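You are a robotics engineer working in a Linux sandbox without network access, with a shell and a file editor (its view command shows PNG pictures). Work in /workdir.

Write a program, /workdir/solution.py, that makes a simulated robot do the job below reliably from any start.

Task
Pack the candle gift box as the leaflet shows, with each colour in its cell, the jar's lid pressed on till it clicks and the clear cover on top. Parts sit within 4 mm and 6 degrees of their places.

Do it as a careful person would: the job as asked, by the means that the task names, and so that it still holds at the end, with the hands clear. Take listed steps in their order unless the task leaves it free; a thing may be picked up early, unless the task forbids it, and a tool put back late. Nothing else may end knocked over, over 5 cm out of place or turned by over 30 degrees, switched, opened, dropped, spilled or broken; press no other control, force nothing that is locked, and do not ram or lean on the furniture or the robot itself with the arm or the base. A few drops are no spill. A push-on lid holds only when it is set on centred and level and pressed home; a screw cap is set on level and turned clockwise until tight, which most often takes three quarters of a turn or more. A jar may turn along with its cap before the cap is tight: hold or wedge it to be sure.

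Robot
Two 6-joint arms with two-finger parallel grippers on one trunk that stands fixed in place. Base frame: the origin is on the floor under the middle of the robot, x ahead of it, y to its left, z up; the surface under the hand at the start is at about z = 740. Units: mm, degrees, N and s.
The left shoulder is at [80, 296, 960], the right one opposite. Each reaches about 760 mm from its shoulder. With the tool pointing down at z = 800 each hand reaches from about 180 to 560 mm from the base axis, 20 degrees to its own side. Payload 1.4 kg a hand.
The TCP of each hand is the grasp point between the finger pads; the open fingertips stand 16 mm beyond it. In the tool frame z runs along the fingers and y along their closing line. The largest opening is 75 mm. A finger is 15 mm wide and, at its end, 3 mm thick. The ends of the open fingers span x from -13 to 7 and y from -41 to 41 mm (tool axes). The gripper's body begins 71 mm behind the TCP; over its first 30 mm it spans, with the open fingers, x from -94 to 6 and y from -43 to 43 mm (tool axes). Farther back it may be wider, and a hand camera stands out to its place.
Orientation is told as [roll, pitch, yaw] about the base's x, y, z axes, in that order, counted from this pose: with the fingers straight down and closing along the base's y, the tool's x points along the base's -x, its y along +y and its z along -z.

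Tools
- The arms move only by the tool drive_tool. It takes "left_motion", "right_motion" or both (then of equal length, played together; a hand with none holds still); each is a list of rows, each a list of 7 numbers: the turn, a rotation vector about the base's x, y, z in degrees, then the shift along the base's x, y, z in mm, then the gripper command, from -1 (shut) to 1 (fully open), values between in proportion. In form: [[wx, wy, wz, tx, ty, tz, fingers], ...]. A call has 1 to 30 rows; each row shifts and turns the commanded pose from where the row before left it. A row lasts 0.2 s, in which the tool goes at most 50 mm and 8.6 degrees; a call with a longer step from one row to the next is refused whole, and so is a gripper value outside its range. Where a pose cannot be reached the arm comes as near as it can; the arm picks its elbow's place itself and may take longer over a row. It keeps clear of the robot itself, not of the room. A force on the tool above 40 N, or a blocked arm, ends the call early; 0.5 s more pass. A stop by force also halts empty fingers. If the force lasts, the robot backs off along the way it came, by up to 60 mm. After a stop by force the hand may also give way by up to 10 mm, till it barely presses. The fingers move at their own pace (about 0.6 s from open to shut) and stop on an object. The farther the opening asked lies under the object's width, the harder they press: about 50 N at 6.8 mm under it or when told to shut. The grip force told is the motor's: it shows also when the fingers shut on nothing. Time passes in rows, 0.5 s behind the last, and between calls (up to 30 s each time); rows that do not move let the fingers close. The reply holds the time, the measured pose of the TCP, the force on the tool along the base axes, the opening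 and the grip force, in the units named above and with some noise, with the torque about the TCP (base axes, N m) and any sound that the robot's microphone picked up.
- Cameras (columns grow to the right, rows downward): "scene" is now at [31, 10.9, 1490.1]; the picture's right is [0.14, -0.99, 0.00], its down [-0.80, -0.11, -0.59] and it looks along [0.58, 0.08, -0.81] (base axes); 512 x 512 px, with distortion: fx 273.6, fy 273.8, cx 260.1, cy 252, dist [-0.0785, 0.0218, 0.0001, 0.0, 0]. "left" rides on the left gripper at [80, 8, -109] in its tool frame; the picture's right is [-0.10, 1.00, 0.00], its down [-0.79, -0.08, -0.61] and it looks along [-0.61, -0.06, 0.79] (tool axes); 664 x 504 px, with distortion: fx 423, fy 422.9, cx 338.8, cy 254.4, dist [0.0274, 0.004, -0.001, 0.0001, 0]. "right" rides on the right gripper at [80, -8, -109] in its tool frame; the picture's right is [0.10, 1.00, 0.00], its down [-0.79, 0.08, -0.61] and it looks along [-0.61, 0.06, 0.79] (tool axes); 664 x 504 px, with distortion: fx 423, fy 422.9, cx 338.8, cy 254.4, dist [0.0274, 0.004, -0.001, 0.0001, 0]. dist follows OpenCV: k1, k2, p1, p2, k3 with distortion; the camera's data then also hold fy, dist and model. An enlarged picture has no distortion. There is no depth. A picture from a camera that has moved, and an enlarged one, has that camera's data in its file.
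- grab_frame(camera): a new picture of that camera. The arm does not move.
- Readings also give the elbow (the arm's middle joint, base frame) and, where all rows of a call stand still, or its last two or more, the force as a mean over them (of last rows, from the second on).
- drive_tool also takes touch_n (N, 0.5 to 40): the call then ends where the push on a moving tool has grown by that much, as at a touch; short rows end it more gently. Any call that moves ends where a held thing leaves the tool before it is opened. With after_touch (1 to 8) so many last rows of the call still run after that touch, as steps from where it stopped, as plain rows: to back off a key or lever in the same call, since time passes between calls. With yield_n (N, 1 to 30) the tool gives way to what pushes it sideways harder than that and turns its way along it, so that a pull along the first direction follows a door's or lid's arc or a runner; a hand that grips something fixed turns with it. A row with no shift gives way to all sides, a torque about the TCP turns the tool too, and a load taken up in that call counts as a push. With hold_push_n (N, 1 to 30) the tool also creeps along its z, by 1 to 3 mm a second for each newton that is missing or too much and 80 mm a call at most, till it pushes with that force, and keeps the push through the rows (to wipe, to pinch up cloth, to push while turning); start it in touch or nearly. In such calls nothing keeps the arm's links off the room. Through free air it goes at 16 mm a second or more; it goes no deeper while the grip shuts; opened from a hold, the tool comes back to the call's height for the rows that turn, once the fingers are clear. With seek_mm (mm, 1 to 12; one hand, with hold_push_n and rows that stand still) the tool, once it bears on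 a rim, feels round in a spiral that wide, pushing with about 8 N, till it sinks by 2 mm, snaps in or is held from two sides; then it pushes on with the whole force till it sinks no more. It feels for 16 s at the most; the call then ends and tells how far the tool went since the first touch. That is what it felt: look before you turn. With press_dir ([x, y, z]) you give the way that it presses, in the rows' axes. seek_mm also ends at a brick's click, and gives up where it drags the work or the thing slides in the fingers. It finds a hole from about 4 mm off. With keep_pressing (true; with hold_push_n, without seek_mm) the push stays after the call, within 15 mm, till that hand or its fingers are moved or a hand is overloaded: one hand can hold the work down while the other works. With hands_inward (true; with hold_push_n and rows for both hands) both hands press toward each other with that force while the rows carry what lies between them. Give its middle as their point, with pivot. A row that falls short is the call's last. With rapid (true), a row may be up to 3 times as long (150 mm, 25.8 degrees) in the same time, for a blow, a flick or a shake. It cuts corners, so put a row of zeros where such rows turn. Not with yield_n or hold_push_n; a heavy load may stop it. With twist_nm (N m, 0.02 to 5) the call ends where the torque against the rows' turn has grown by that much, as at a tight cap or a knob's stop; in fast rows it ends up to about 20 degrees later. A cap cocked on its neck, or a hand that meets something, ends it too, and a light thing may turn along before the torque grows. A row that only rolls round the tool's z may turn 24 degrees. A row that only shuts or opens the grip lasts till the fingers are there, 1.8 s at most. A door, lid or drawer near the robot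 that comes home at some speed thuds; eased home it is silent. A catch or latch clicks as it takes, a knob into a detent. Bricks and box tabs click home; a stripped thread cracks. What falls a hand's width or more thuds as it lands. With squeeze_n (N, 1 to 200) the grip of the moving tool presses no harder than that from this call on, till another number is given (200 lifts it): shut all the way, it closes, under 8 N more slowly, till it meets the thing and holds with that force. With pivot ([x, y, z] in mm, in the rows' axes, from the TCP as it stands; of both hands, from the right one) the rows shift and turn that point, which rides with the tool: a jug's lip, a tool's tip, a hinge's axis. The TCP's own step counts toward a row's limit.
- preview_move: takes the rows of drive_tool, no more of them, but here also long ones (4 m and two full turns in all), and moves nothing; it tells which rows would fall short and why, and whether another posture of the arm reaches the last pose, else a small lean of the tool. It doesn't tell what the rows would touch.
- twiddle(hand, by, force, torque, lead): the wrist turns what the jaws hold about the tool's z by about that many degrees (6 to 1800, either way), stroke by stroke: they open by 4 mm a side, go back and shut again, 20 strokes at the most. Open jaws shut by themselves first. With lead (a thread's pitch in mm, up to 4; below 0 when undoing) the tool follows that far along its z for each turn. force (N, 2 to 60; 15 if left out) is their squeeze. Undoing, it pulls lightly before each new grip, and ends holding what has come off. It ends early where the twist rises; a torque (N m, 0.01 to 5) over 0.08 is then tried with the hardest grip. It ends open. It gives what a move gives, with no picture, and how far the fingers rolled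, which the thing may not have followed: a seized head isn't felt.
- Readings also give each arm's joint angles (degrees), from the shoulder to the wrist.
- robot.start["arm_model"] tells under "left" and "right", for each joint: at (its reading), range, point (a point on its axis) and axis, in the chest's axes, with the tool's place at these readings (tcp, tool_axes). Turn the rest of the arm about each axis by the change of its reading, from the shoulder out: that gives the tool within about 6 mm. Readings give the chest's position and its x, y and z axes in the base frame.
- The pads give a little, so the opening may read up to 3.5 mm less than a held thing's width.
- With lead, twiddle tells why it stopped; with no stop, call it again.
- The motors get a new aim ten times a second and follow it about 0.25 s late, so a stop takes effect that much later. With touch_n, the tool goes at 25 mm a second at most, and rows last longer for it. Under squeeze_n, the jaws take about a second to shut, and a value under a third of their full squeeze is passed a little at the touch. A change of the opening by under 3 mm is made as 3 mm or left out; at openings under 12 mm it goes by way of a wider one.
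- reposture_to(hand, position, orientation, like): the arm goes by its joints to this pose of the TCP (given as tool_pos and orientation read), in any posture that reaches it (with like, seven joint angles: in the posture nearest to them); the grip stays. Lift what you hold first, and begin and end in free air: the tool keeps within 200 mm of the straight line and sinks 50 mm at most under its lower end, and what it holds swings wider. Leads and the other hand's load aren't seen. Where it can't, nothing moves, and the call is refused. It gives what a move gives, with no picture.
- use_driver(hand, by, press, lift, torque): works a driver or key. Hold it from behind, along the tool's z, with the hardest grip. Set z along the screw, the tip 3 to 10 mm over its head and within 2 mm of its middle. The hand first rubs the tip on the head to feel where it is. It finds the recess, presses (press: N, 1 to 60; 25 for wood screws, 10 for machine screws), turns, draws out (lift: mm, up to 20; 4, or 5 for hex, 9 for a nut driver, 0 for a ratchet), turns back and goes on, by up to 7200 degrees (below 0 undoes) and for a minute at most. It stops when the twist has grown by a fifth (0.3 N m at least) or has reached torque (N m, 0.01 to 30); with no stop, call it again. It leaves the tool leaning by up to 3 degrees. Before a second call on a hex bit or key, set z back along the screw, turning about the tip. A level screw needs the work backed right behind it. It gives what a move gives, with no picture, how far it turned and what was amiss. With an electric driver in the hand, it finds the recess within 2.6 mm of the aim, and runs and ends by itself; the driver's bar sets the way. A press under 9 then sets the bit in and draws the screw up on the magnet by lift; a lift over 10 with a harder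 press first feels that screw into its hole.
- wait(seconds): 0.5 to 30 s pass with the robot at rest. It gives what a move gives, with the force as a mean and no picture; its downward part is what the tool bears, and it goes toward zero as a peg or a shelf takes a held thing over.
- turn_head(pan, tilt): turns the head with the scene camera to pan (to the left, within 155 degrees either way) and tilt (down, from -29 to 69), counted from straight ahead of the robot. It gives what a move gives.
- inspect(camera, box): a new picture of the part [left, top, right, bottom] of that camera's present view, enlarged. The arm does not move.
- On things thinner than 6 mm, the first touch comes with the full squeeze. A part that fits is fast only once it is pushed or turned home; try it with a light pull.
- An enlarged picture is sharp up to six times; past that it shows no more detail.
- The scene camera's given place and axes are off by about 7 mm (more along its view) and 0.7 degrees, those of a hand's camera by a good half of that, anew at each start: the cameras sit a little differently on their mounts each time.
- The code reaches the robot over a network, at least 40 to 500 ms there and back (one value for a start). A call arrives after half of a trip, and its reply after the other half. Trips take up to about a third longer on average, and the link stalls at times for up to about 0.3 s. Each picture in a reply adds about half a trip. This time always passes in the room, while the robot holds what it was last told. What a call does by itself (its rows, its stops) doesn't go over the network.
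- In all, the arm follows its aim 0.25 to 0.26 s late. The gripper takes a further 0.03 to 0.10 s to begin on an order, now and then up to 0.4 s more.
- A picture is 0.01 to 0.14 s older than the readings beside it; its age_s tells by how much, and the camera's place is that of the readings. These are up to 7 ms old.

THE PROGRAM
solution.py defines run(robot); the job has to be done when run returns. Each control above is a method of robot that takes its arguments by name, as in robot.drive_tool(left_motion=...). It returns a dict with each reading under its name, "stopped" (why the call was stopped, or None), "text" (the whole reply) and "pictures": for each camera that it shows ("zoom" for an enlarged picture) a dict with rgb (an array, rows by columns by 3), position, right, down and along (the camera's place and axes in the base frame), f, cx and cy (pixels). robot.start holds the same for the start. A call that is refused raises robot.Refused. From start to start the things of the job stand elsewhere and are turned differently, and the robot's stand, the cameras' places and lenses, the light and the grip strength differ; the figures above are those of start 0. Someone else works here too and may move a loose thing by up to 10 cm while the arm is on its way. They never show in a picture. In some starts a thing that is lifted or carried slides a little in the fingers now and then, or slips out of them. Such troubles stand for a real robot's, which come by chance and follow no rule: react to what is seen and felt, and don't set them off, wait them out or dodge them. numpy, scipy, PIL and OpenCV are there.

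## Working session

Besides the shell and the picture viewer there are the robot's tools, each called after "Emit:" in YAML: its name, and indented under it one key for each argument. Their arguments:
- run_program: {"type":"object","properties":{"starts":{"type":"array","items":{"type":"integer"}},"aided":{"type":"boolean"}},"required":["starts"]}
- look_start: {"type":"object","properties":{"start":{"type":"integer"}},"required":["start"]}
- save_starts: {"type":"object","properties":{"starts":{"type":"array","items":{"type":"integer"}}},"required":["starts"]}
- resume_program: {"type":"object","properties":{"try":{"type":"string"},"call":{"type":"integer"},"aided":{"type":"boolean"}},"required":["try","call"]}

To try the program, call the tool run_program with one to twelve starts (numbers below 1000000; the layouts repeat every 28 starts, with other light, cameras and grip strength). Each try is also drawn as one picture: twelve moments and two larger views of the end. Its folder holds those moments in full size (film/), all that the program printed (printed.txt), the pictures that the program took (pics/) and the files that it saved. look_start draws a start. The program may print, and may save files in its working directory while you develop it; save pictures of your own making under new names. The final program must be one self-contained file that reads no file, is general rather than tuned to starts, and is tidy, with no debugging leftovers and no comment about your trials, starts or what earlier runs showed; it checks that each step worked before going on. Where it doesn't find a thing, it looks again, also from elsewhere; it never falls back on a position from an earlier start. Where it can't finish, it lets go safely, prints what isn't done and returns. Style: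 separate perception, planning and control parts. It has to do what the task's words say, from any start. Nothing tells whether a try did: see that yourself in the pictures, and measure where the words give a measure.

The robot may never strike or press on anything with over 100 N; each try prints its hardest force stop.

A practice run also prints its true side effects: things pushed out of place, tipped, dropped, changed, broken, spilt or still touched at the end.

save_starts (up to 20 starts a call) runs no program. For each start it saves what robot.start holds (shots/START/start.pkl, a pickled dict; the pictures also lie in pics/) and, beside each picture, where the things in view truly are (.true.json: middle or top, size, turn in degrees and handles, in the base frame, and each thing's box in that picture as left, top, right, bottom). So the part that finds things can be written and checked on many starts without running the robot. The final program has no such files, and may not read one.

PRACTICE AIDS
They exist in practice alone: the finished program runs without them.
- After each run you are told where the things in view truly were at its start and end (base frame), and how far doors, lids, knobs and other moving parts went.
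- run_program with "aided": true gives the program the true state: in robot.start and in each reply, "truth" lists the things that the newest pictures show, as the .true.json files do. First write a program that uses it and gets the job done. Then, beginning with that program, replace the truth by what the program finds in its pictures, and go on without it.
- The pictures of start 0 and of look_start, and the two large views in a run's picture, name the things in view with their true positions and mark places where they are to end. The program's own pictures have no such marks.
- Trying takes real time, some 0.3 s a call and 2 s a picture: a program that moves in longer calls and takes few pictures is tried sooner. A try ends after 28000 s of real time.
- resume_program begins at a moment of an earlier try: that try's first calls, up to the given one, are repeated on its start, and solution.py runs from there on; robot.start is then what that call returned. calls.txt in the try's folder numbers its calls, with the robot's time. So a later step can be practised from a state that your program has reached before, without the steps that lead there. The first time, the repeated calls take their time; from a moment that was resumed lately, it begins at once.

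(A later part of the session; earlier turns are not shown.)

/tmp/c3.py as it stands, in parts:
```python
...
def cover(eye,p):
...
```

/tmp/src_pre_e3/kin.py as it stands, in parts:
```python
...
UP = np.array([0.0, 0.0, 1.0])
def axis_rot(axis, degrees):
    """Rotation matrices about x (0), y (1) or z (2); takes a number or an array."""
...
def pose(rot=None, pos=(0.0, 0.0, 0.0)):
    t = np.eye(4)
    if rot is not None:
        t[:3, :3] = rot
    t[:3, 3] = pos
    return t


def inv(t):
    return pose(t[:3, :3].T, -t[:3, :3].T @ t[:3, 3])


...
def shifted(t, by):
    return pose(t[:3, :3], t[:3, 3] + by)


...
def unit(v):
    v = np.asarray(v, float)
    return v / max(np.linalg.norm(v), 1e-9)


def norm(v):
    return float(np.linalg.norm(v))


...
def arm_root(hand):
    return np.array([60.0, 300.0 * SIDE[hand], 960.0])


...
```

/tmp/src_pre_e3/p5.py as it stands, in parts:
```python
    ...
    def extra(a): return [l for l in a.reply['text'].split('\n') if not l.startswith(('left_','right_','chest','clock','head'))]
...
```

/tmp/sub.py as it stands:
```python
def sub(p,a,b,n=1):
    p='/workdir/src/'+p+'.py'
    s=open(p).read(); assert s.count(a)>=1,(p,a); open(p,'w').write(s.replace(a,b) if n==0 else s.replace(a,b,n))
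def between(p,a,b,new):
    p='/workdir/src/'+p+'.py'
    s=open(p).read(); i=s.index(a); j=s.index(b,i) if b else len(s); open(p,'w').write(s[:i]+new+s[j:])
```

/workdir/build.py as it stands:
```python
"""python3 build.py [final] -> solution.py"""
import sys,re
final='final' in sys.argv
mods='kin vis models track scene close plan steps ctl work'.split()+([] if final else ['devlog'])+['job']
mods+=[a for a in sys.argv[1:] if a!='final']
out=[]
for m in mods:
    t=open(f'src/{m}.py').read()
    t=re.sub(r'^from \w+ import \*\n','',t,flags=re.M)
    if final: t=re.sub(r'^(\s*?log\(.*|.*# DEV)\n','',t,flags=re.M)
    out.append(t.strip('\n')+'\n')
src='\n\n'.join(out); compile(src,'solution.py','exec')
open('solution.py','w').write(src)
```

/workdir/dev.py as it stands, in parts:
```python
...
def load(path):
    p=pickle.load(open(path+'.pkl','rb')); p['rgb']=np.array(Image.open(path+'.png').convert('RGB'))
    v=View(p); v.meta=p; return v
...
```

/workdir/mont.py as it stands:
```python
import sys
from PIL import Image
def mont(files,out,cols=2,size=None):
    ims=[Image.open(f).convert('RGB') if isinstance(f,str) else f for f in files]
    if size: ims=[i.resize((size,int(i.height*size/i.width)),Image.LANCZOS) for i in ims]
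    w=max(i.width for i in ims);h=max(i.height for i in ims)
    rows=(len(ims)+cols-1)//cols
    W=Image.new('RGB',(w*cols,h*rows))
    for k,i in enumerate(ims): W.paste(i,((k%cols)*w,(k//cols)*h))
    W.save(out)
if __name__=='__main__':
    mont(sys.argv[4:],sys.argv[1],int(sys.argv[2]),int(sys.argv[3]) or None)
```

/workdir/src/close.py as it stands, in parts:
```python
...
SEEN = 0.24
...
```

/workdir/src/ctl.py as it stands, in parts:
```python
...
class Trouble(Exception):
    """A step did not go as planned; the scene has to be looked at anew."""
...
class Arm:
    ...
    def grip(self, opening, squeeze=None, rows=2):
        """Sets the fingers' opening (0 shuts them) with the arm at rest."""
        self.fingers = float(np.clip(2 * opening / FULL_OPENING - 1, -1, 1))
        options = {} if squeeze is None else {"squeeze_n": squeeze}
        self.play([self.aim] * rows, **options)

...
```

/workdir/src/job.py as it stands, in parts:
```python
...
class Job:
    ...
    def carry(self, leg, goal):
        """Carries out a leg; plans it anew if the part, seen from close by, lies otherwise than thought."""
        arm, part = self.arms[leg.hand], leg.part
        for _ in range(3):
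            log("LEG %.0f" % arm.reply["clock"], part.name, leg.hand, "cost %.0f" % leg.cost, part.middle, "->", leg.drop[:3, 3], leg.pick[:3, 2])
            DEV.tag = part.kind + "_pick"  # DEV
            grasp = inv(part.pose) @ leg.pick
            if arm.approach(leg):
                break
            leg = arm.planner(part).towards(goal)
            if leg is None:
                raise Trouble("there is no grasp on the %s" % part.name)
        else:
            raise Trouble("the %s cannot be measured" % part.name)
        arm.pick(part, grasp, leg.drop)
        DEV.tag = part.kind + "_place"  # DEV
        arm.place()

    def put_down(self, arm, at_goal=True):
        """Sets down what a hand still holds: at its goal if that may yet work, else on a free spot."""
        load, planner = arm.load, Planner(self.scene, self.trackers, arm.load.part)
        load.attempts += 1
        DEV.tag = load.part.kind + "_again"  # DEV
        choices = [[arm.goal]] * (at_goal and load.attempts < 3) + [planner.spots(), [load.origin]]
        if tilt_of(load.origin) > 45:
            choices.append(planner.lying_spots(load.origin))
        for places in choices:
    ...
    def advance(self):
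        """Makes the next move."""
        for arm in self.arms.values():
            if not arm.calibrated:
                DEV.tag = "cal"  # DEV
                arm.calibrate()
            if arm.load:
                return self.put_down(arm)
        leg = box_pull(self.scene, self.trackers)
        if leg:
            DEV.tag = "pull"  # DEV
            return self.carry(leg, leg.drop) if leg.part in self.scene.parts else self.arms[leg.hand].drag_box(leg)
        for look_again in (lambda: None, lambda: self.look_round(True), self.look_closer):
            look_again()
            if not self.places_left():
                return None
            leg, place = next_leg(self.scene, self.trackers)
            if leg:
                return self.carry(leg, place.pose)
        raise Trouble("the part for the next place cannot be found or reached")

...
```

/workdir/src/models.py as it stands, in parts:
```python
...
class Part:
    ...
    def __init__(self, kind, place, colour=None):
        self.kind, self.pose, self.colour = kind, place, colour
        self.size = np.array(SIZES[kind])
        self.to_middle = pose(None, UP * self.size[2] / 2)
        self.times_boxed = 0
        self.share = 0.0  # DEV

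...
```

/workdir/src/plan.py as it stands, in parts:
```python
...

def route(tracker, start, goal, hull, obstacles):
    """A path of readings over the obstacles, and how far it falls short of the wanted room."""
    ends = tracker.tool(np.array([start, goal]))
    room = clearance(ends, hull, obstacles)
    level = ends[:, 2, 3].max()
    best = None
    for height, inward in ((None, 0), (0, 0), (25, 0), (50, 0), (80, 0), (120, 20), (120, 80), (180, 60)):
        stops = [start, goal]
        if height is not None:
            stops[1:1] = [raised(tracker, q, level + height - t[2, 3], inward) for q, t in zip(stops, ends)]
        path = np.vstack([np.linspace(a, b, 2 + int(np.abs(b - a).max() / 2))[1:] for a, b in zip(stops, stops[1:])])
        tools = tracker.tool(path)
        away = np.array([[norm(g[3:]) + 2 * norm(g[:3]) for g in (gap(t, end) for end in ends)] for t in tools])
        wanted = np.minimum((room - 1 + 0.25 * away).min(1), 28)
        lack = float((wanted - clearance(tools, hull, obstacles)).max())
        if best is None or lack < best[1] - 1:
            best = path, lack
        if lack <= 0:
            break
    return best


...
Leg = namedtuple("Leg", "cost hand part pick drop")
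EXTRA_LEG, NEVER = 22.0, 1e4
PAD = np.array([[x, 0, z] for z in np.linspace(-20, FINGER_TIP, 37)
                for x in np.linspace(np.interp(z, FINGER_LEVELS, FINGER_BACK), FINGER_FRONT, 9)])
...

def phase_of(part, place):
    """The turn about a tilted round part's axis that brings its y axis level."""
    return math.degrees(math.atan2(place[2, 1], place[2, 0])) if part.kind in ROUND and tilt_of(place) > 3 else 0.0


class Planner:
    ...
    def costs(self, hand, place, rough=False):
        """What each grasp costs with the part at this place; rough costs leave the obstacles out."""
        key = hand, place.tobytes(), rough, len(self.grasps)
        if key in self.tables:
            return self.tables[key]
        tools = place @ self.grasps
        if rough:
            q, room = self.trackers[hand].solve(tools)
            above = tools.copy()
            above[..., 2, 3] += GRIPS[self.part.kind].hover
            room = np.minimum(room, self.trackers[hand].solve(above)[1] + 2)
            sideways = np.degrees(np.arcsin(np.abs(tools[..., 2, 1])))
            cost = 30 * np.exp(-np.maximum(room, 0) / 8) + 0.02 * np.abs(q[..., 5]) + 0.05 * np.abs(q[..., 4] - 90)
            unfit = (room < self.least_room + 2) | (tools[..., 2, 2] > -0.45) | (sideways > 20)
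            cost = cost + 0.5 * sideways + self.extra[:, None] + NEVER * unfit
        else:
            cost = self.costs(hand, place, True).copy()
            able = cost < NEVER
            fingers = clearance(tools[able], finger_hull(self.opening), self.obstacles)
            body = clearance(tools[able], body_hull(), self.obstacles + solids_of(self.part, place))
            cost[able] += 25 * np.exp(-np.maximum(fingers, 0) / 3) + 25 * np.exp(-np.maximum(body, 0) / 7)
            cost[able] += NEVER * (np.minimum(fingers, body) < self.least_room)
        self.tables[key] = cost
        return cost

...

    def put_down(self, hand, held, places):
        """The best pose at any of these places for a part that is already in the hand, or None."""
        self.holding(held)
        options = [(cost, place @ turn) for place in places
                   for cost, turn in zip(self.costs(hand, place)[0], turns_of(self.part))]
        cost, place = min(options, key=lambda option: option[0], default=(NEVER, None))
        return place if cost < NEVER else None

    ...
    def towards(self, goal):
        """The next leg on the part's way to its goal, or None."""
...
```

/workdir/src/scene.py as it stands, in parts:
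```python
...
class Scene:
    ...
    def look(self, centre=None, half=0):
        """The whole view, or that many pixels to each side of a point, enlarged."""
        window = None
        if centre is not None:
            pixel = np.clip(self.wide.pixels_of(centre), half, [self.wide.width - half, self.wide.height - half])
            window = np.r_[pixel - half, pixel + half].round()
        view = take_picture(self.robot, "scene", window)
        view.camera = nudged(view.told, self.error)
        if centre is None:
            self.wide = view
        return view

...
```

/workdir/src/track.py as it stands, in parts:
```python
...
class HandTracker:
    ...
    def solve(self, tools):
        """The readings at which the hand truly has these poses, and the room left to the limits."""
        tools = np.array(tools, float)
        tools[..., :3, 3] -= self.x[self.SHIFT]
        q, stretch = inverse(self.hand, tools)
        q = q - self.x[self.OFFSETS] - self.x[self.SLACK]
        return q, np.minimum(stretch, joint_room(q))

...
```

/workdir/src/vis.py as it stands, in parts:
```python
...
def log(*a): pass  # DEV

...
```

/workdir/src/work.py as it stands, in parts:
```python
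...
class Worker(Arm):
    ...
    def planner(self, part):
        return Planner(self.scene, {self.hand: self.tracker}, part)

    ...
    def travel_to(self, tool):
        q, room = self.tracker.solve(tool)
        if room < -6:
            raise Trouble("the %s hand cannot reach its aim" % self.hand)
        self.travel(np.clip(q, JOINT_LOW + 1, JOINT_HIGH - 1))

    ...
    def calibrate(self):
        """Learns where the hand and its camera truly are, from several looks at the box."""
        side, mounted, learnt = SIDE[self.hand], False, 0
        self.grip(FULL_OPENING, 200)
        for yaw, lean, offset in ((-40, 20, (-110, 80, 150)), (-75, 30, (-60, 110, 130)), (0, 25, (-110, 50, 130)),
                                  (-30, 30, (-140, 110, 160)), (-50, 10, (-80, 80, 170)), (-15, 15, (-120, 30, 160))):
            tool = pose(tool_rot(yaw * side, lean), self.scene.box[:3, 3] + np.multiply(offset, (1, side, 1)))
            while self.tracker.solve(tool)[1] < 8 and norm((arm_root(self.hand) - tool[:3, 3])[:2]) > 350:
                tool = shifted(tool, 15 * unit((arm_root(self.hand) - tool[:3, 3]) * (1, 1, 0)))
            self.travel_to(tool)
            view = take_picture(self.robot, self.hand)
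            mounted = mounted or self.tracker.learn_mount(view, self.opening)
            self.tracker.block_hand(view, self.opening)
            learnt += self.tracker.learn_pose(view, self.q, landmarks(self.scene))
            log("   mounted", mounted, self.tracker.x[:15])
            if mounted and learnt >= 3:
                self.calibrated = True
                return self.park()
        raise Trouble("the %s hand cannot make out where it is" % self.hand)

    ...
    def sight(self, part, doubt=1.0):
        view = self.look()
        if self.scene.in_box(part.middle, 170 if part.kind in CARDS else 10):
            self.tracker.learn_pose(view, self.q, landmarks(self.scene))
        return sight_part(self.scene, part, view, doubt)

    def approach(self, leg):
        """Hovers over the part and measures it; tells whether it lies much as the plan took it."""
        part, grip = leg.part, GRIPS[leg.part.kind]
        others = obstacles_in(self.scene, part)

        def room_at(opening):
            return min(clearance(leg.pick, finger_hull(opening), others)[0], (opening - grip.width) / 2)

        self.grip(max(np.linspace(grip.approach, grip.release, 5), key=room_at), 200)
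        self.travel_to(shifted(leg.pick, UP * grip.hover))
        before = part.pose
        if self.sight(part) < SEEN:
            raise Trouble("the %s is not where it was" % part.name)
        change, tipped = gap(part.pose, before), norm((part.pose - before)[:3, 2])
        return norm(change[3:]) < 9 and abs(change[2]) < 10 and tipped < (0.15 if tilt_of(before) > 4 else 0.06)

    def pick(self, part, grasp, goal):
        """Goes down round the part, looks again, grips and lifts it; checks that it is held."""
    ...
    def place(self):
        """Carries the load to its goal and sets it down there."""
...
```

Emit:
run_program:
  starts: [71,72,73,74,84,85,86,88,89,91,96,103]

```text
start 71: the program ran to its end; ended at 928 s after 501 calls; force stops 0; side effects: none; picture: runs/033_start71/film.png
truly, at the start (base frame, mm): short card divider middle [433.0, 145.0, 766.0], turned 0.0 degrees; short card divider middle [433.0, 112.0, 766.0], turned 0.0 degrees; long card divider middle [433.0, 79.0, 766.0], turned 0.0 degrees; long card divider middle [433.0, 46.0, 766.0], turned 0.0 degrees; pink tulip gift candle middle [283.0, -197.0, 776.0], turned 42.0 degrees; pink tulip gift candle middle [466.0, -417.0, 776.0], turned -178.0 degrees; green tulip gift candle middle [365.0, -298.0, 776.0], turned 34.0 degrees; green tulip gift candle middle [228.0, -275.0, 767.0], turned -62.0 degrees; orange tulip gift candle middle [610.0, -435.0, 760.0], turned -86.0 degrees; orange tulip gift candle middle [276.0, -478.0, 776.0], turned -8.0 degrees; blue tulip gift candle middle [384.0, -386.0, 776.0], turned 118.0 degrees; blue tulip gift candle middle [468.0, -235.0, 776.0], turned -90.0 degrees; white jar candle middle [461.0, -492.0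, 773.0], turned 123.0 degrees; clear box cover middle [472.0, 309.0, 794.0], turned -117.0 degrees; wooden jar lid middle [388.0, -492.0, 757.0], turned 178.0 degrees; gift box board middle [398.0, -60.0, 751.0], turned -90.0 degrees
truly, at the end (base frame, mm): short card divider middle [464.0, -85.0, 771.0], turned -90.0 degrees; short card divider middle [402.0, -85.0, 771.0], turned -90.0 degrees; long card divider middle [433.0, -56.0, 771.0], turned 0.0 degrees; long card divider middle [433.0, -114.0, 771.0], turned 0.0 degrees; pink tulip gift candle middle [371.0, -28.0, 781.0], turned 151.0 degrees; pink tulip gift candle middle [497.0, -144.0, 781.0], turned -150.0 degrees; green tulip gift candle middle [496.0, -85.0, 781.0], turned 90.0 degrees; green tulip gift candle middle [373.0, -85.0, 781.0], turned 30.0 degrees; orange tulip gift candle middle [372.0, -142.0, 781.0], turned 31.0 degrees; orange tulip gift candle middle [495.0, -27.0, 781.0], turned 150.0 degrees; blue tulip gift candle middle [435.0, -142.0, 781.0], turned -151.0 degrees; blue tulip gift candle middle [434.0, -27.0, 781.0], turned -30.0 degrees; white jar candle middle [433.0, -85.0, 778.0], turned -166.0 degrees; clear box cover middle [433.0, -85.0, 799.0], turned 90.0 degrees; wooden jar lid middle [433.0, -85.0, 804.0], turned -121.0 degrees
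The gift box is packed.

start 72: the program ran to its end; ended at 865 s after 489 calls; force stops 0; side effects: none; picture: runs/033_start72/film.png
truly, at the start (base frame, mm): short card divider middle [433.0, 145.0, 766.0], turned 0.0 degrees; short card divider middle [433.0, 112.0, 766.0], turned 0.0 degrees; long card divider middle [433.0, 79.0, 766.0], turned 0.0 degrees; long card divider middle [433.0, 46.0, 766.0], turned 0.0 degrees; pink tulip gift candle middle [412.0, -231.0, 776.0], turned -71.0 degrees; pink tulip gift candle middle [499.0, -456.0, 776.0], turned -83.0 degrees; green tulip gift candle middle [326.0, -489.0, 776.0], turned 90.0 degrees; green tulip gift candle middle [335.0, -234.0, 776.0], turned 154.0 degrees; orange tulip gift candle middle [468.0, -387.0, 776.0], turned -90.0 degrees; orange tulip gift candle middle [400.0, -455.0, 776.0], turned -107.0 degrees; blue tulip gift candle middle [265.0, -367.0, 776.0], turned 175.0 degrees; blue tulip gift candle middle [281.0, -62.0, 776.0], turned 135.0 degrees; white jar candle middle [226.0, -291.0, 768.0], turned 74.0 degrees; clear box cover middle [485.0, 318.0, 793.0], turned -146.0 degrees; wooden jar lid middle [264.0, -159.0, 757.0], turned -87.0 degrees; gift box board middle [398.0, -60.0, 751.0], turned -90.0 degrees
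truly, at the end (base frame, mm): short card divider middle [463.0, -85.0, 771.0], turned -90.0 degrees; short card divider middle [401.0, -85.0, 771.0], turned -90.0 degrees; long card divider middle [432.0, -56.0, 771.0], turned 0.0 degrees; long card divider middle [432.0, -114.0, 771.0], turned 0.0 degrees; pink tulip gift candle middle [496.0, -142.0, 781.0], turned -30.0 degrees; pink tulip gift candle middle [372.0, -27.0, 781.0], turned -30.0 degrees; green tulip gift candle middle [371.0, -85.0, 781.0], turned 150.0 degrees; green tulip gift candle middle [494.0, -85.0, 781.0], turned -150.0 degrees; orange tulip gift candle middle [370.0, -142.0, 781.0], turned -31.0 degrees; orange tulip gift candle middle [495.0, -27.0, 781.0], turned -30.0 degrees; blue tulip gift candle middle [430.0, -143.0, 781.0], turned 149.0 degrees; blue tulip gift candle middle [432.0, -27.0, 781.0], turned 150.0 degrees; white jar candle middle [433.0, -84.0, 778.0], turned -164.0 degrees; clear box cover middle [433.0, -86.0, 799.0], turned 90.0 degrees; wooden jar lid middle [433.0, -84.0, 804.0], turned -146.0 degrees
The gift box is packed.

start 73: the program ran to its end; ended at 943 s after 500 calls; force stops 0; side effects: none; picture: runs/033_start73/film.png
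truly, at the start (base frame, mm): short card divider middle [483.0, 245.0, 766.0], turned 0.0 degrees; short card divider middle [483.0, 212.0, 766.0], turned 0.0 degrees; long card divider middle [483.0, 179.0, 766.0], turned 0.0 degrees; long card divider middle [483.0, 146.0, 766.0], turned 0.0 degrees; pink tulip gift candle middle [366.0, -191.0, 776.0], turned 67.0 degrees; pink tulip gift candle middle [414.0, -351.0, 776.0], turned 7.0 degrees; green tulip gift candle middle [319.0, -17.0, 776.0], turned -81.0 degrees; green tulip gift candle middle [312.0, -84.0, 776.0], turned -69.0 degrees; orange tulip gift candle middle [467.0, -285.0, 776.0], turned -66.0 degrees; orange tulip gift candle middle [339.0, -398.0, 776.0], turned -39.0 degrees; blue tulip gift candle middle [348.0, -325.0, 776.0], turned 92.0 degrees; blue tulip gift candle middle [443.0, -196.0, 776.0], turned 99.0 degrees; white jar candle middle [272.0, -184.0, 768.0], turned 116.0 degrees; clear box cover middle [531.0, 406.0, 794.0], turned -27.0 degrees; wooden jar lid middle [543.0, -389.0, 757.0], turned -132.0 degrees
truly, at the end (base frame, mm): short card divider middle [513.0, 15.0, 771.0], turned -90.0 degrees; short card divider middle [451.0, 15.0, 771.0], turned -90.0 degrees; long card divider middle [482.0, -14.0, 771.0], turned 0.0 degrees; long card divider middle [482.0, 44.0, 771.0], turned 0.0 degrees; pink tulip gift candle middle [545.0, -43.0, 781.0], turned 90.0 degrees; pink tulip gift candle middle [422.0, 73.0, 781.0], turned 90.0 degrees; green tulip gift candle middle [420.0, 17.0, 781.0], turned -91.0 degrees; green tulip gift candle middle [543.0, 12.0, 781.0], turned -30.0 degrees; orange tulip gift candle middle [543.0, 71.0, 781.0], turned -30.0 degrees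; orange tulip gift candle middle [419.0, -43.0, 781.0], turned 29.0 degrees; blue tulip gift candle middle [481.0, -45.0, 781.0], turned 149.0 degrees; blue tulip gift candle middle [482.0, 71.0, 781.0], turned 150.0 degrees; white jar candle middle [483.0, 14.0, 778.0], turned 158.0 degrees; clear box cover middle [483.0, 14.0, 799.0], turned -90.0 degrees; wooden jar lid middle [483.0, 14.0, 804.0], turned -92.0 degrees
The gift box is packed.

start 74: the program ran to its end; ended at 829 s after 495 calls; force stops 0; side effects: none; picture: runs/033_start74/film.png
truly, at the start (base frame, mm): short card divider middle [433.0, 345.0, 766.0], turned 0.0 degrees; short card divider middle [433.0, 312.0, 766.0], turned 0.0 degrees; long card divider middle [433.0, 279.0, 766.0], turned 0.0 degrees; long card divider middle [433.0, 246.0, 766.0], turned 0.0 degrees; pink tulip gift candle middle [270.0, 177.0, 776.0], turned 57.0 degrees; pink tulip gift candle middle [469.0, -154.0, 776.0], turned 148.0 degrees; green tulip gift candle middle [460.0, -294.0, 776.0], turned 53.0 degrees; green tulip gift candle middle [250.0, -261.0, 776.0], turned 85.0 degrees; orange tulip gift candle middle [361.0, -220.0, 776.0], turned 103.0 degrees; orange tulip gift candle middle [291.0, -110.0, 776.0], turned -59.0 degrees; blue tulip gift candle middle [253.0, 73.0, 776.0], turned -1.0 degrees; blue tulip gift candle middle [385.0, -37.0, 776.0], turned 26.0 degrees; white jar candle middle [367.0, -134.0, 773.0], turned -142.0 degrees; clear box cover middle [407.0, 497.0, 794.0], turned -138.0 degrees; wooden jar lid middle [547.0, -224.0, 757.0], turned -38.0 degrees; gift box board middle [398.0, 140.0, 751.0], turned -90.0 degrees
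truly, at the end (base frame, mm): short card divider middle [400.0, 116.0, 771.0], turned -90.0 degrees; short card divider middle [462.0, 116.0, 771.0], turned -90.0 degrees; long card divider middle [431.0, 87.0, 771.0], turned 0.0 degrees; long card divider middle [431.0, 145.0, 771.0], turned 0.0 degrees; pink tulip gift candle middle [494.0, 59.0, 781.0], turned -30.0 degrees; pink tulip gift candle middle [371.0, 174.0, 781.0], turned 150.0 degrees; green tulip gift candle middle [492.0, 114.0, 781.0], turned 90.0 degrees; green tulip gift candle middle [370.0, 114.0, 781.0], turned 32.0 degrees; orange tulip gift candle middle [371.0, 59.0, 781.0], turned 151.0 degrees; orange tulip gift candle middle [493.0, 174.0, 781.0], turned -30.0 degrees; blue tulip gift candle middle [433.0, 58.0, 781.0], turned -90.0 degrees; blue tulip gift candle middle [431.0, 174.0, 781.0], turned 29.0 degrees; white jar candle middle [431.0, 115.0, 778.0], turned -142.0 degrees; clear box cover middle [433.0, 116.0, 799.0], turned 90.0 degrees; wooden jar lid middle [431.0, 115.0, 804.0], turned 1.0 degrees
The gift box is packed.

start 84: the program ran to its end; ended at 864 s after 483 calls; force stops 0; side effects: none; picture: runs/033_start84/film.png
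truly, at the start (base frame, mm): short card divider middle [483.0, 245.0, 766.0], turned 0.0 degrees; short card divider middle [483.0, 212.0, 766.0], turned 0.0 degrees; long card divider middle [483.0, 179.0, 766.0], turned 0.0 degrees; long card divider middle [483.0, 146.0, 766.0], turned 0.0 degrees; pink tulip gift candle middle [534.0, -355.0, 776.0], turned 131.0 degrees; pink tulip gift candle middle [327.0, -172.0, 776.0], turned 146.0 degrees; green tulip gift candle middle [342.0, 179.0, 776.0], turned -109.0 degrees; green tulip gift candle middle [369.0, -352.0, 776.0], turned 131.0 degrees; orange tulip gift candle middle [508.0, -228.0, 776.0], turned -141.0 degrees; orange tulip gift candle middle [342.0, -32.0, 776.0], turned 176.0 degrees; blue tulip gift candle middle [311.0, -279.0, 776.0], turned 117.0 degrees; blue tulip gift candle middle [518.0, -135.0, 776.0], turned -90.0 degrees; white jar candle middle [403.0, -194.0, 773.0], turned -4.0 degrees; clear box cover middle [412.0, 436.0, 794.0], turned 82.0 degrees; wooden jar lid middle [438.0, -360.0, 757.0], turned 90.0 degrees; gift box board middle [448.0, 40.0, 751.0], turned -90.0 degrees
truly, at the end (base frame, mm): short card divider middle [512.0, 15.0, 771.0], turned -90.0 degrees; short card divider middle [450.0, 15.0, 771.0], turned -90.0 degrees; long card divider middle [480.0, -14.0, 771.0], turned 0.0 degrees; long card divider middle [480.0, 44.0, 771.0], turned 0.0 degrees; pink tulip gift candle middle [544.0, -42.0, 781.0], turned -150.0 degrees; pink tulip gift candle middle [418.0, 73.0, 781.0], turned 149.0 degrees; green tulip gift candle middle [418.0, 17.0, 781.0], turned -151.0 degrees; green tulip gift candle middle [542.0, 13.0, 781.0], turned -150.0 degrees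; orange tulip gift candle middle [420.0, -44.0, 781.0], turned -91.0 degrees; orange tulip gift candle middle [544.0, 72.0, 781.0], turned -150.0 degrees; blue tulip gift candle middle [481.0, -45.0, 781.0], turned -150.0 degrees; blue tulip gift candle middle [481.0, 73.0, 781.0], turned -90.0 degrees; white jar candle middle [482.0, 15.0, 778.0], turned 25.0 degrees; clear box cover middle [482.0, 14.0, 799.0], turned -90.0 degrees; wooden jar lid middle [482.0, 15.0, 804.0], turned 142.0 degrees
The gift box is packed.

start 85: the program ran to its end; ended at 849 s after 496 calls; force stops 0; side effects: none; picture: runs/033_start85/film.png
truly, at the start (base frame, mm): short card divider middle [433.0, 195.0, 766.0], turned 0.0 degrees; short card divider middle [433.0, 162.0, 766.0], turned 0.0 degrees; long card divider middle [433.0, 129.0, 766.0], turned 0.0 degrees; long card divider middle [433.0, 96.0, 766.0], turned 0.0 degrees; pink tulip gift candle middle [251.0, 1.0, 776.0], turned -148.0 degrees; pink tulip gift candle middle [506.0, -496.0, 760.0], turned 28.0 degrees; green tulip gift candle middle [292.0, -128.0, 776.0], turned 105.0 degrees; green tulip gift candle middle [509.0, -432.0, 776.0], turned 4.0 degrees; orange tulip gift candle middle [464.0, -249.0, 776.0], turned -155.0 degrees; orange tulip gift candle middle [288.0, -231.0, 776.0], turned 127.0 degrees; blue tulip gift candle middle [377.0, -273.0, 776.0], turned 9.0 degrees; blue tulip gift candle middle [468.0, -185.0, 776.0], turned -90.0 degrees; white jar candle middle [383.0, -189.0, 773.0], turned 10.0 degrees; clear box cover middle [509.0, 395.0, 792.0], turned -165.0 degrees; wooden jar lid middle [304.0, -455.0, 755.0], turned 17.0 degrees; gift box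 board middle [398.0, -10.0, 751.0], turned -90.0 degrees
truly, at the end (base frame, mm): short card divider middle [463.0, -36.0, 771.0], turned -90.0 degrees; short card divider middle [401.0, -36.0, 771.0], turned -90.0 degrees; long card divider middle [432.0, -65.0, 771.0], turned 0.0 degrees; long card divider middle [432.0, -7.0, 771.0], turned 0.0 degrees; pink tulip gift candle middle [493.0, -93.0, 781.0], turned 150.0 degrees; pink tulip gift candle middle [372.0, 23.0, 781.0], turned 150.0 degrees; green tulip gift candle middle [371.0, -35.0, 781.0], turned 90.0 degrees; green tulip gift candle middle [494.0, -35.0, 781.0], turned 90.0 degrees; orange tulip gift candle middle [495.0, 23.0, 781.0], turned -150.0 degrees; orange tulip gift candle middle [371.0, -93.0, 781.0], turned 90.0 degrees; blue tulip gift candle middle [433.0, -93.0, 781.0], turned 30.0 degrees; blue tulip gift candle middle [434.0, 24.0, 781.0], turned -30.0 degrees; white jar candle middle [432.0, -36.0, 778.0], turned 40.0 degrees; clear box cover middle [433.0, -35.0, 799.0], turned 90.0 degrees; wooden jar lid middle [432.0, -36.0, 804.0], turned 138.0 degrees
The gift box is packed.

start 86: the program ran to its end; ended at 856 s after 530 calls; force stops 0; side effects: none; picture: runs/033_start86/film.png
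truly, at the start (base frame, mm): short card divider middle [483.0, 245.0, 766.0], turned 0.0 degrees; short card divider middle [483.0, 212.0, 766.0], turned 0.0 degrees; long card divider middle [483.0, 179.0, 766.0], turned 0.0 degrees; long card divider middle [483.0, 146.0, 766.0], turned 0.0 degrees; pink tulip gift candle middle [431.0, -330.0, 776.0], turned -10.0 degrees; pink tulip gift candle middle [457.0, -141.0, 776.0], turned -91.0 degrees; green tulip gift candle middle [352.0, -342.0, 776.0], turned 102.0 degrees; green tulip gift candle middle [427.0, -247.0, 776.0], turned -156.0 degrees; orange tulip gift candle middle [391.0, -466.0, 759.0], turned -170.0 degrees; orange tulip gift candle middle [319.0, -253.0, 776.0], turned 56.0 degrees; blue tulip gift candle middle [330.0, 25.0, 776.0], turned -115.0 degrees; blue tulip gift candle middle [518.0, -135.0, 776.0], turned -90.0 degrees; white jar candle middle [281.0, -70.0, 769.0], turned -126.0 degrees; clear box cover middle [408.0, 401.0, 794.0], turned 67.0 degrees; wooden jar lid middle [478.0, -411.0, 754.0], turned 153.0 degrees
truly, at the end (base frame, mm): short card divider middle [448.0, 17.0, 771.0], turned -90.0 degrees; short card divider middle [510.0, 17.0, 771.0], turned -90.0 degrees; long card divider middle [480.0, -13.0, 771.0], turned 0.0 degrees; long card divider middle [479.0, 46.0, 771.0], turned 0.0 degrees; pink tulip gift candle middle [540.0, -41.0, 781.0], turned 30.0 degrees; pink tulip gift candle middle [418.0, 76.0, 781.0], turned -90.0 degrees; green tulip gift candle middle [417.0, 14.0, 781.0], turned 150.0 degrees; green tulip gift candle middle [541.0, 15.0, 781.0], turned -90.0 degrees; orange tulip gift candle middle [416.0, -41.0, 781.0], turned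 29.0 degrees; orange tulip gift candle middle [540.0, 75.0, 781.0], turned 90.0 degrees; blue tulip gift candle middle [479.0, 73.0, 781.0], turned -148.0 degrees; blue tulip gift candle middle [478.0, -43.0, 781.0], turned -90.0 degrees; white jar candle middle [481.0, 17.0, 778.0], turned -97.0 degrees; clear box cover middle [480.0, 17.0, 799.0], turned -90.0 degrees; wooden jar lid middle [480.0, 17.0, 804.0], turned -78.0 degrees
The gift box is packed.

start 88: the program ran to its end; ended at 1020 s after 500 calls; force stops 0; side effects: none; picture: runs/033_start88/film.png
truly, at the start (base frame, mm): short card divider middle [433.0, 195.0, 766.0], turned 0.0 degrees; short card divider middle [433.0, 162.0, 766.0], turned 0.0 degrees; long card divider middle [433.0, 129.0, 766.0], turned 0.0 degrees; long card divider middle [433.0, 96.0, 766.0], turned 0.0 degrees; pink tulip gift candle middle [305.0, -333.0, 776.0], turned 77.0 degrees; pink tulip gift candle middle [532.0, -400.0, 776.0], turned 0.0 degrees; green tulip gift candle middle [288.0, -35.0, 776.0], turned -71.0 degrees; green tulip gift candle middle [253.0, -112.0, 776.0], turned 29.0 degrees; orange tulip gift candle middle [432.0, -422.0, 776.0], turned -136.0 degrees; orange tulip gift candle middle [352.0, -417.0, 776.0], turned 109.0 degrees; blue tulip gift candle middle [225.0, -331.0, 767.0], turned -102.0 degrees; blue tulip gift candle middle [434.0, -175.0, 776.0], turned 114.0 degrees; white jar candle middle [223.0, -230.0, 768.0], turned 127.0 degrees; clear box cover middle [361.0, 372.0, 794.0], turned 90.0 degrees; wooden jar lid middle [379.0, -264.0, 757.0], turned -82.0 degrees; shallow pink gift box middle [433.0, -35.0, 768.0], turned -90.0 degrees
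truly, at the end (base frame, mm): short card divider middle [462.0, -35.0, 771.0], turned -90.0 degrees; short card divider middle [400.0, -35.0, 771.0], turned -90.0 degrees; long card divider middle [431.0, -64.0, 771.0], turned 0.0 degrees; long card divider middle [431.0, -7.0, 771.0], turned 0.0 degrees; pink tulip gift candle middle [494.0, -93.0, 781.0], turned -151.0 degrees; pink tulip gift candle middle [370.0, 23.0, 781.0], turned 30.0 degrees; green tulip gift candle middle [492.0, -34.0, 781.0], turned -90.0 degrees; green tulip gift candle middle [370.0, -35.0, 781.0], turned 90.0 degrees; orange tulip gift candle middle [494.0, 24.0, 781.0], turned -90.0 degrees; orange tulip gift candle middle [369.0, -92.0, 781.0], turned 150.0 degrees; blue tulip gift candle middle [432.0, -93.0, 781.0], turned -149.0 degrees; blue tulip gift candle middle [431.0, 23.0, 781.0], turned 152.0 degrees; white jar candle middle [431.0, -36.0, 778.0], turned 170.0 degrees; clear box cover middle [432.0, -36.0, 799.0], turned -90.0 degrees; wooden jar lid middle [431.0, -36.0, 804.0], turned -51.0 degrees
The gift box is packed.

start 89: the program ran to its end; ended at 1174 s after 693 calls; force stops 0; side effects: none; picture: runs/033_start89/film.png
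truly, at the start (base frame, mm): short card divider middle [433.0, 295.0, 766.0], turned 0.0 degrees; short card divider middle [433.0, 262.0, 766.0], turned 0.0 degrees; long card divider middle [433.0, 229.0, 766.0], turned 0.0 degrees; long card divider middle [433.0, 196.0, 766.0], turned 0.0 degrees; pink tulip gift candle middle [256.0, 20.0, 776.0], turned -33.0 degrees; pink tulip gift candle middle [433.0, -251.0, 776.0], turned 87.0 degrees; green tulip gift candle middle [371.0, -77.0, 776.0], turned 167.0 degrees; green tulip gift candle middle [294.0, -404.0, 759.0], turned 7.0 degrees; orange tulip gift candle middle [469.0, -405.0, 759.0], turned -159.0 degrees; orange tulip gift candle middle [226.0, -112.0, 767.0], turned -14.0 degrees; blue tulip gift candle middle [319.0, -203.0, 776.0], turned -139.0 degrees; blue tulip gift candle middle [509.0, -284.0, 776.0], turned -69.0 degrees; white jar candle middle [460.0, -115.0, 773.0], turned -62.0 degrees; clear box cover middle [358.0, 432.0, 794.0], turned 169.0 degrees; wooden jar lid middle [229.0, -202.0, 749.0], turned 112.0 degrees; shallow pink gift box middle [433.0, 65.0, 768.0], turned -90.0 degrees
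truly, at the end (base frame, mm): short card divider middle [400.0, 66.0, 771.0], turned -90.0 degrees; short card divider middle [462.0, 65.0, 771.0], turned -90.0 degrees; long card divider middle [431.0, 36.0, 771.0], turned 0.0 degrees; long card divider middle [431.0, 95.0, 771.0], turned 0.0 degrees; pink tulip gift candle middle [370.0, 123.0, 781.0], turned -30.0 degrees; pink tulip gift candle middle [493.0, 7.0, 781.0], turned 150.0 degrees; green tulip gift candle middle [492.0, 65.0, 781.0], turned 149.0 degrees; green tulip gift candle middle [370.0, 65.0, 781.0], turned 150.0 degrees; orange tulip gift candle middle [370.0, 10.0, 781.0], turned 30.0 degrees; orange tulip gift candle middle [494.0, 124.0, 781.0], turned -150.0 degrees; blue tulip gift candle middle [430.0, 7.0, 781.0], turned -150.0 degrees; blue tulip gift candle middle [432.0, 123.0, 781.0], turned -30.0 degrees; white jar candle middle [431.0, 65.0, 778.0], turned -41.0 degrees; clear box cover middle [431.0, 66.0, 799.0], turned 90.0 degrees; wooden jar lid middle [431.0, 65.0, 804.0], turned 168.0 degrees
The gift box is packed.

start 91: the program ran to its end; ended at 1233 s after 603 calls; force stops 0; side effects: none; picture: runs/033_start91/film.png
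truly, at the start (base frame, mm): short card divider middle [533.0, 195.0, 766.0], turned 0.0 degrees; short card divider middle [533.0, 162.0, 766.0], turned 0.0 degrees; long card divider middle [533.0, 129.0, 766.0], turned 0.0 degrees; long card divider middle [533.0, 96.0, 766.0], turned 0.0 degrees; pink tulip gift candle middle [402.0, -408.0, 776.0], turned -2.0 degrees; pink tulip gift candle middle [509.0, -266.0, 776.0], turned -6.0 degrees; green tulip gift candle middle [407.0, -249.0, 776.0], turned 135.0 degrees; green tulip gift candle middle [547.0, -448.0, 776.0], turned 177.0 degrees; orange tulip gift candle middle [559.0, -367.0, 776.0], turned 75.0 degrees; orange tulip gift candle middle [332.0, -262.0, 767.0], turned 160.0 degrees; blue tulip gift candle middle [440.0, -330.0, 776.0], turned 62.0 degrees; blue tulip gift candle middle [384.0, -46.0, 776.0], turned -52.0 degrees; white jar candle middle [369.0, -165.0, 773.0], turned -21.0 degrees; clear box cover middle [573.0, 318.0, 794.0], turned -179.0 degrees; wooden jar lid middle [632.0, -390.0, 757.0], turned -36.0 degrees; gift box board middle [498.0, -10.0, 751.0], turned -90.0 degrees
truly, at the end (base frame, mm): short card divider middle [503.0, -38.0, 771.0], turned -90.0 degrees; short card divider middle [565.0, -38.0, 771.0], turned -90.0 degrees; long card divider middle [534.0, -67.0, 771.0], turned 0.0 degrees; long card divider middle [535.0, -10.0, 771.0], turned 0.0 degrees; pink tulip gift candle middle [474.0, 20.0, 781.0], turned 91.0 degrees; pink tulip gift candle middle [596.0, -94.0, 781.0], turned 30.0 degrees; green tulip gift candle middle [597.0, -37.0, 781.0], turned 150.0 degrees; green tulip gift candle middle [473.0, -37.0, 781.0], turned 150.0 degrees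; orange tulip gift candle middle [472.0, -94.0, 781.0], turned -91.0 degrees; orange tulip gift candle middle [598.0, 21.0, 781.0], turned 150.0 degrees; blue tulip gift candle middle [533.0, -96.0, 781.0], turned 90.0 degrees; blue tulip gift candle middle [535.0, 21.0, 781.0], turned -30.0 degrees; white jar candle middle [535.0, -37.0, 778.0], turned 8.0 degrees; clear box cover middle [535.0, -39.0, 799.0], turned 90.0 degrees; wooden jar lid middle [535.0, -37.0, 804.0], turned 3.0 degrees
The gift box is packed.

start 96: the program ran to its end; ended at 950 s after 557 calls; force stops 0; side effects: none; picture: runs/033_start96/film.png
truly, at the start (base frame, mm): short card divider middle [533.0, 195.0, 766.0], turned 0.0 degrees; short card divider middle [533.0, 162.0, 766.0], turned 0.0 degrees; long card divider middle [533.0, 129.0, 766.0], turned 0.0 degrees; long card divider middle [533.0, 96.0, 766.0], turned 0.0 degrees; pink tulip gift candle middle [368.0, -185.0, 776.0], turned 4.0 degrees; pink tulip gift candle middle [499.0, -182.0, 776.0], turned 16.0 degrees; green tulip gift candle middle [394.0, -422.0, 776.0], turned 73.0 degrees; green tulip gift candle middle [454.0, -333.0, 776.0], turned 92.0 degrees; orange tulip gift candle middle [378.0, -339.0, 776.0], turned 93.0 degrees; orange tulip gift candle middle [354.0, -264.0, 776.0], turned 41.0 degrees; blue tulip gift candle middle [704.0, -367.0, 759.0], turned -91.0 degrees; blue tulip gift candle middle [379.0, -100.0, 776.0], turned -79.0 degrees; white jar candle middle [508.0, -261.0, 773.0], turned 41.0 degrees; clear box cover middle [440.0, 353.0, 794.0], turned -29.0 degrees; wooden jar lid middle [553.0, -401.0, 757.0], turned -92.0 degrees; shallow pink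 gift box middle [533.0, -35.0, 768.0], turned -90.0 degrees
truly, at the end (base frame, mm): short card divider middle [500.0, -37.0, 771.0], turned -90.0 degrees; short card divider middle [562.0, -37.0, 771.0], turned -90.0 degrees; long card divider middle [532.0, -8.0, 771.0], turned 0.0 degrees; long card divider middle [531.0, -66.0, 771.0], turned 0.0 degrees; pink tulip gift candle middle [470.0, 23.0, 781.0], turned 30.0 degrees; pink tulip gift candle middle [594.0, -96.0, 781.0], turned 30.0 degrees; green tulip gift candle middle [471.0, -37.0, 781.0], turned 150.0 degrees; green tulip gift candle middle [594.0, -36.0, 781.0], turned 150.0 degrees; orange tulip gift candle middle [594.0, 21.0, 781.0], turned 150.0 degrees; orange tulip gift candle middle [470.0, -94.0, 781.0], turned 90.0 degrees; blue tulip gift candle middle [531.0, -96.0, 781.0], turned -150.0 degrees; blue tulip gift candle middle [532.0, 23.0, 781.0], turned -90.0 degrees; white jar candle middle [532.0, -37.0, 778.0], turned 80.0 degrees; clear box cover middle [531.0, -36.0, 799.0], turned -90.0 degrees; wooden jar lid middle [532.0, -37.0, 804.0], turned -51.0 degrees
The gift box is packed.

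start 103: the program ran to its end; ended at 1478 s after 794 calls; force stops 0; side effects: none; picture: runs/033_start103/film.png
truly, at the start (base frame, mm): short card divider middle [583.0, 295.0, 766.0], turned 0.0 degrees; short card divider middle [583.0, 262.0, 766.0], turned 0.0 degrees; long card divider middle [583.0, 229.0, 766.0], turned 0.0 degrees; long card divider middle [583.0, 196.0, 766.0], turned 0.0 degrees; pink tulip gift candle middle [407.0, -59.0, 776.0], turned -55.0 degrees; pink tulip gift candle middle [487.0, -93.0, 776.0], turned 2.0 degrees; green tulip gift candle middle [516.0, -236.0, 776.0], turned -4.0 degrees; green tulip gift candle middle [460.0, -334.0, 776.0], turned 15.0 degrees; orange tulip gift candle middle [531.0, -299.0, 776.0], turned 162.0 degrees; orange tulip gift candle middle [436.0, 105.0, 776.0], turned 142.0 degrees; blue tulip gift candle middle [541.0, -158.0, 776.0], turned 66.0 degrees; blue tulip gift candle middle [412.0, -135.0, 776.0], turned 37.0 degrees; white jar candle middle [373.0, -243.0, 768.0], turned 134.0 degrees; clear box cover middle [680.0, 451.0, 792.0], turned 5.0 degrees; wooden jar lid middle [642.0, -327.0, 757.0], turned 16.0 degrees
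truly, at the end (base frame, mm): short card divider middle [517.0, 66.0, 771.0], turned -90.0 degrees; short card divider middle [579.0, 66.0, 771.0], turned -90.0 degrees; long card divider middle [548.0, 37.0, 771.0], turned 0.0 degrees; long card divider middle [548.0, 95.0, 771.0], turned 0.0 degrees; pink tulip gift candle middle [487.0, 124.0, 781.0], turned -31.0 degrees; pink tulip gift candle middle [612.0, 8.0, 781.0], turned 29.0 degrees; green tulip gift candle middle [485.0, 67.0, 781.0], turned 29.0 degrees; green tulip gift candle middle [611.0, 64.0, 781.0], turned 30.0 degrees; orange tulip gift candle middle [486.0, 9.0, 781.0], turned -151.0 degrees; orange tulip gift candle middle [611.0, 123.0, 781.0], turned 149.0 degrees; blue tulip gift candle middle [548.0, 7.0, 781.0], turned 89.0 degrees; blue tulip gift candle middle [549.0, 124.0, 781.0], turned 29.0 degrees; white jar candle middle [548.0, 65.0, 778.0], turned 146.0 degrees; clear box cover middle [681.0, 452.0, 792.0], turned 5.0 degrees; wooden jar lid middle [548.0, 65.0, 804.0], turned 26.0 degrees
Stopped: the cover is not where it was.
Not in place: cover
```

```bash
cd /workdir; ls runs/033_start103/pics | grep png | wc -l; ls runs/033_start103/pics | grep png | tail -24 | tr '\n' ' '; grep -n "" runs/033_start103/calls.txt | tail -22 | cut -c1-120
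```

```text
268
817_left.png 819_zoom.png 820_zoom.png 821_zoom.png 824_left.png 826_zoom.png 827_zoom.png 828_zoom.png 832_left.png 834_zoom.png 835_zoom.png 836_zoom.png 839_left.png 841_zoom.png 842_zoom.png 843_zoom.png 846_left.png 848_zoom.png 849_zoom.png 850_zoom.png 853_left.png 855_zoom.png 856_zoom.png 857_zoom.png 773:773 1437.2 s inspect
774:774 1438.6 s drive_tool
775:775 1444.0 s drive_tool
776:776 1444.3 s grab_frame
777:777 1449.7 s drive_tool
778:778 1449.9 s inspect
779:779 1450.3 s inspect
780:780 1450.6 s inspect
781:781 1452.0 s drive_tool
782:782 1457.4 s drive_tool
783:783 1457.6 s grab_frame
784:784 1463.1 s drive_tool
785:785 1463.3 s inspect
786:786 1463.7 s inspect
787:787 1464.0 s inspect
788:788 1465.4 s drive_tool
789:789 1470.8 s drive_tool
790:790 1471.1 s grab_frame
791:791 1476.5 s drive_tool
792:792 1476.7 s inspect
793:793 1477.1 s inspect
794:794 1477.4 s inspect
```

```bash
cd /workdir; P=runs/033_start103/pics; python3 mont.py /tmp/m103.png 2 660 $P/853_left.png $P/857_zoom.png; ls $P | grep left.png | tail -22 | tr '\n' ' '
```

```text
616_left.png 690_left.png 693_left.png 699_left.png 701_left.png 738_left.png 745_left.png 752_left.png 760_left.png 767_left.png 774_left.png 781_left.png 788_left.png 796_left.png 803_left.png 810_left.png 817_left.png 824_left.png 832_left.png 839_left.png 846_left.png 853_left.png 
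```

View /tmp/m103.png

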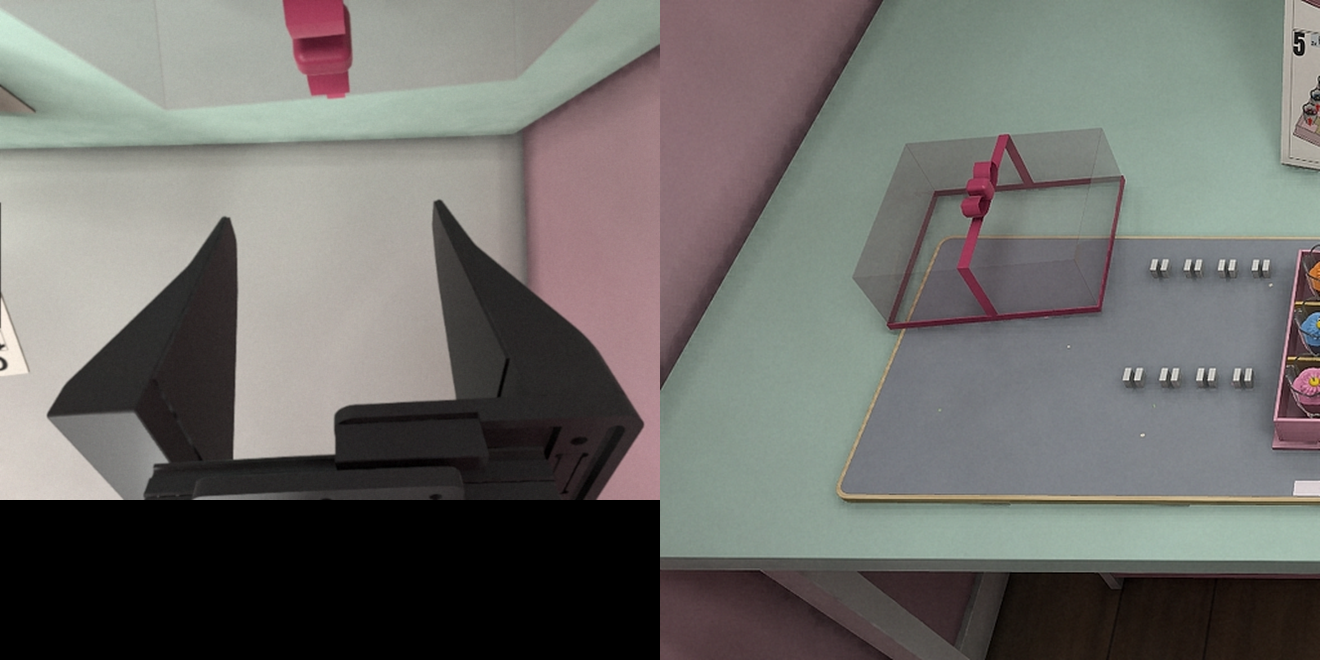

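```bash
cd /workdir; cat > /tmp/e5.py <<'E'
import sys; sys.path.insert(0,'/tmp')
from sub import *
sub('plan','''def route(tracker,''','''def within_reach(tracker, tool):
    """The pose, drawn towards the shoulder till the arm reaches it with ease."""
    root = arm_root(tracker.hand)
    while tracker.solve(tool)[1] < 8 and norm((root - tool[:3, 3])[:2]) > 350:
        tool = shifted(tool, 15 * unit((root - tool[:3, 3]) * (1, 1, 0)))
    return tool


def vantage(tracker, part, hover):
    """Where to look at a part from: the hover, unless the hand leans so far there that it would see over the cover."""
    lean = math.degrees(math.atan2(-hover[2, 0], -hover[2, 2]))
    if part.kind != "cover" or lean < 35:
        return hover
    return within_reach(tracker, hover @ pose(axis_rot(1, lean - 28)))


def route(tracker,''')
between('work','            while self.tracker.solve(tool)[1] < 8','            view = take_picture','''            self.travel_to(within_reach(self.tracker, tool))
''')
sub('work','''        self.travel_to(shifted(leg.pick, UP * grip.hover))
        before = part.pose
        if self.sight(part) < SEEN:
            raise Trouble("the %s is not where it was" % part.name)
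''','''        before, hover = part.pose, shifted(leg.pick, UP * grip.hover)
        lookout = vantage(self.tracker, part, hover)
        self.travel_to(lookout)
        if self.sight(part) < SEEN:
            raise Trouble("the hand does not see the %s where it was" % part.name)
        if lookout is not hover:
            self.travel_to(hover)
''')
sub('models','''        self.times_boxed = 0
''','''        self.times_boxed, self.failed_legs = 0, []
''')
sub('plan','''            cost = cost + 0.5 * sideways + self.extra[:, None] + NEVER * unfit
''','''            cost = cost + 0.5 * sideways + self.extra[:, None] + NEVER * unfit
            cost += FAILED_BEFORE * sum(alike(tools, leg.pick) for leg in self.part.failed_legs if leg.hand == hand)
''')
sub('plan','EXTRA_LEG, NEVER = 22.0, 1e4\n','# The costs of a second pick, of each time that a grasp has failed, and of a grasp that cannot be made.\nEXTRA_LEG, FAILED_BEFORE, NEVER = 22.0, 10.0, 1e4\n')
sub('plan','''def phase_of(part, place):''','''def alike(tools, other):
    """Which of these tool poses lie within 14 degrees and 20 mm of another."""
    cosine = ((tools[..., :3, :3] * other[:3, :3]).sum((-2, -1)) - 1) / 2
    return (cosine > math.cos(math.radians(14))) & (np.linalg.norm(tools[..., :3, 3] - other[:3, 3], axis=-1) < 20)


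def phase_of(part, place):''')
between('job','        arm, part = self.arms[leg.hand], leg.part\n','\n    def put_down','''        arm, part = self.arms[leg.hand], leg.part
        for _ in range(3):
            log("LEG %.0f" % arm.reply["clock"], part.name, leg.hand, "cost %.0f" % leg.cost, part.middle, "->", leg.drop[:3, 3], leg.pick[:3, 2])
            DEV.tag = part.kind + "_pick"  # DEV
            grasp = inv(part.pose) @ leg.pick
            if arm.approach(leg):
                break
            leg = arm.planner(part).towards(goal)
            if leg is None:
                raise Trouble("there is no grasp on the %s" % part.name)
        else:
            raise Trouble("the %s cannot be measured" % part.name)
        arm.pick(part, grasp, leg.drop)
        DEV.tag = part.kind + "_place"  # DEV
        arm.place()

    def try_leg(self, leg, goal):
        """Carries out a leg; if it fails, notes its grasp, so that another is preferred next time."""
        try:
            self.carry(leg, goal)
        except self.setbacks:
            leg.part.failed_legs.append(leg)
            raise
''')
sub('job','return self.carry(leg, leg.drop) if leg.part','return self.try_leg(leg, leg.drop) if leg.part')
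sub('job','return self.carry(leg, place.pose)','return self.try_leg(leg, place.pose)')
E
python3 /tmp/e5.py; cat > src/coveronly.py <<'E'
_all_steps = leaflet_steps
def leaflet_steps(scene): return _all_steps(scene)[-1:]
def box_pull(scene, trackers): return None
PATIENCE = 5
E
python3 build.py final && python3 /tmp/lint.py; python3 build.py coveronly; python3 - <<'E'
import pickle
L=pickle.load(open('/workdir/layouts.pkl','rb'))
for k,(b,t) in L.items():
    c=[x for x in t if 'cover' in x['name']]
    if c and (c[0]['centre'][0]>530): print(k,c[0]['centre'],c[0]['yaw'])
E
```

```text
unused local board_edges eye
unused local leaflet_edges eye
unused def run
attrs never read set()
undefined set()
2637 lines; >120: 0 >130: 0 max 120
[]
6 [543.0, 498.0, 794.0] -123.0
7 [573.0, 318.0, 794.0] -179.0
11 [542.0, 453.0, 794.0] 60.0
17 [531.0, 406.0, 794.0] -27.0
19 [680.0, 452.0, 792.0] 5.0
```

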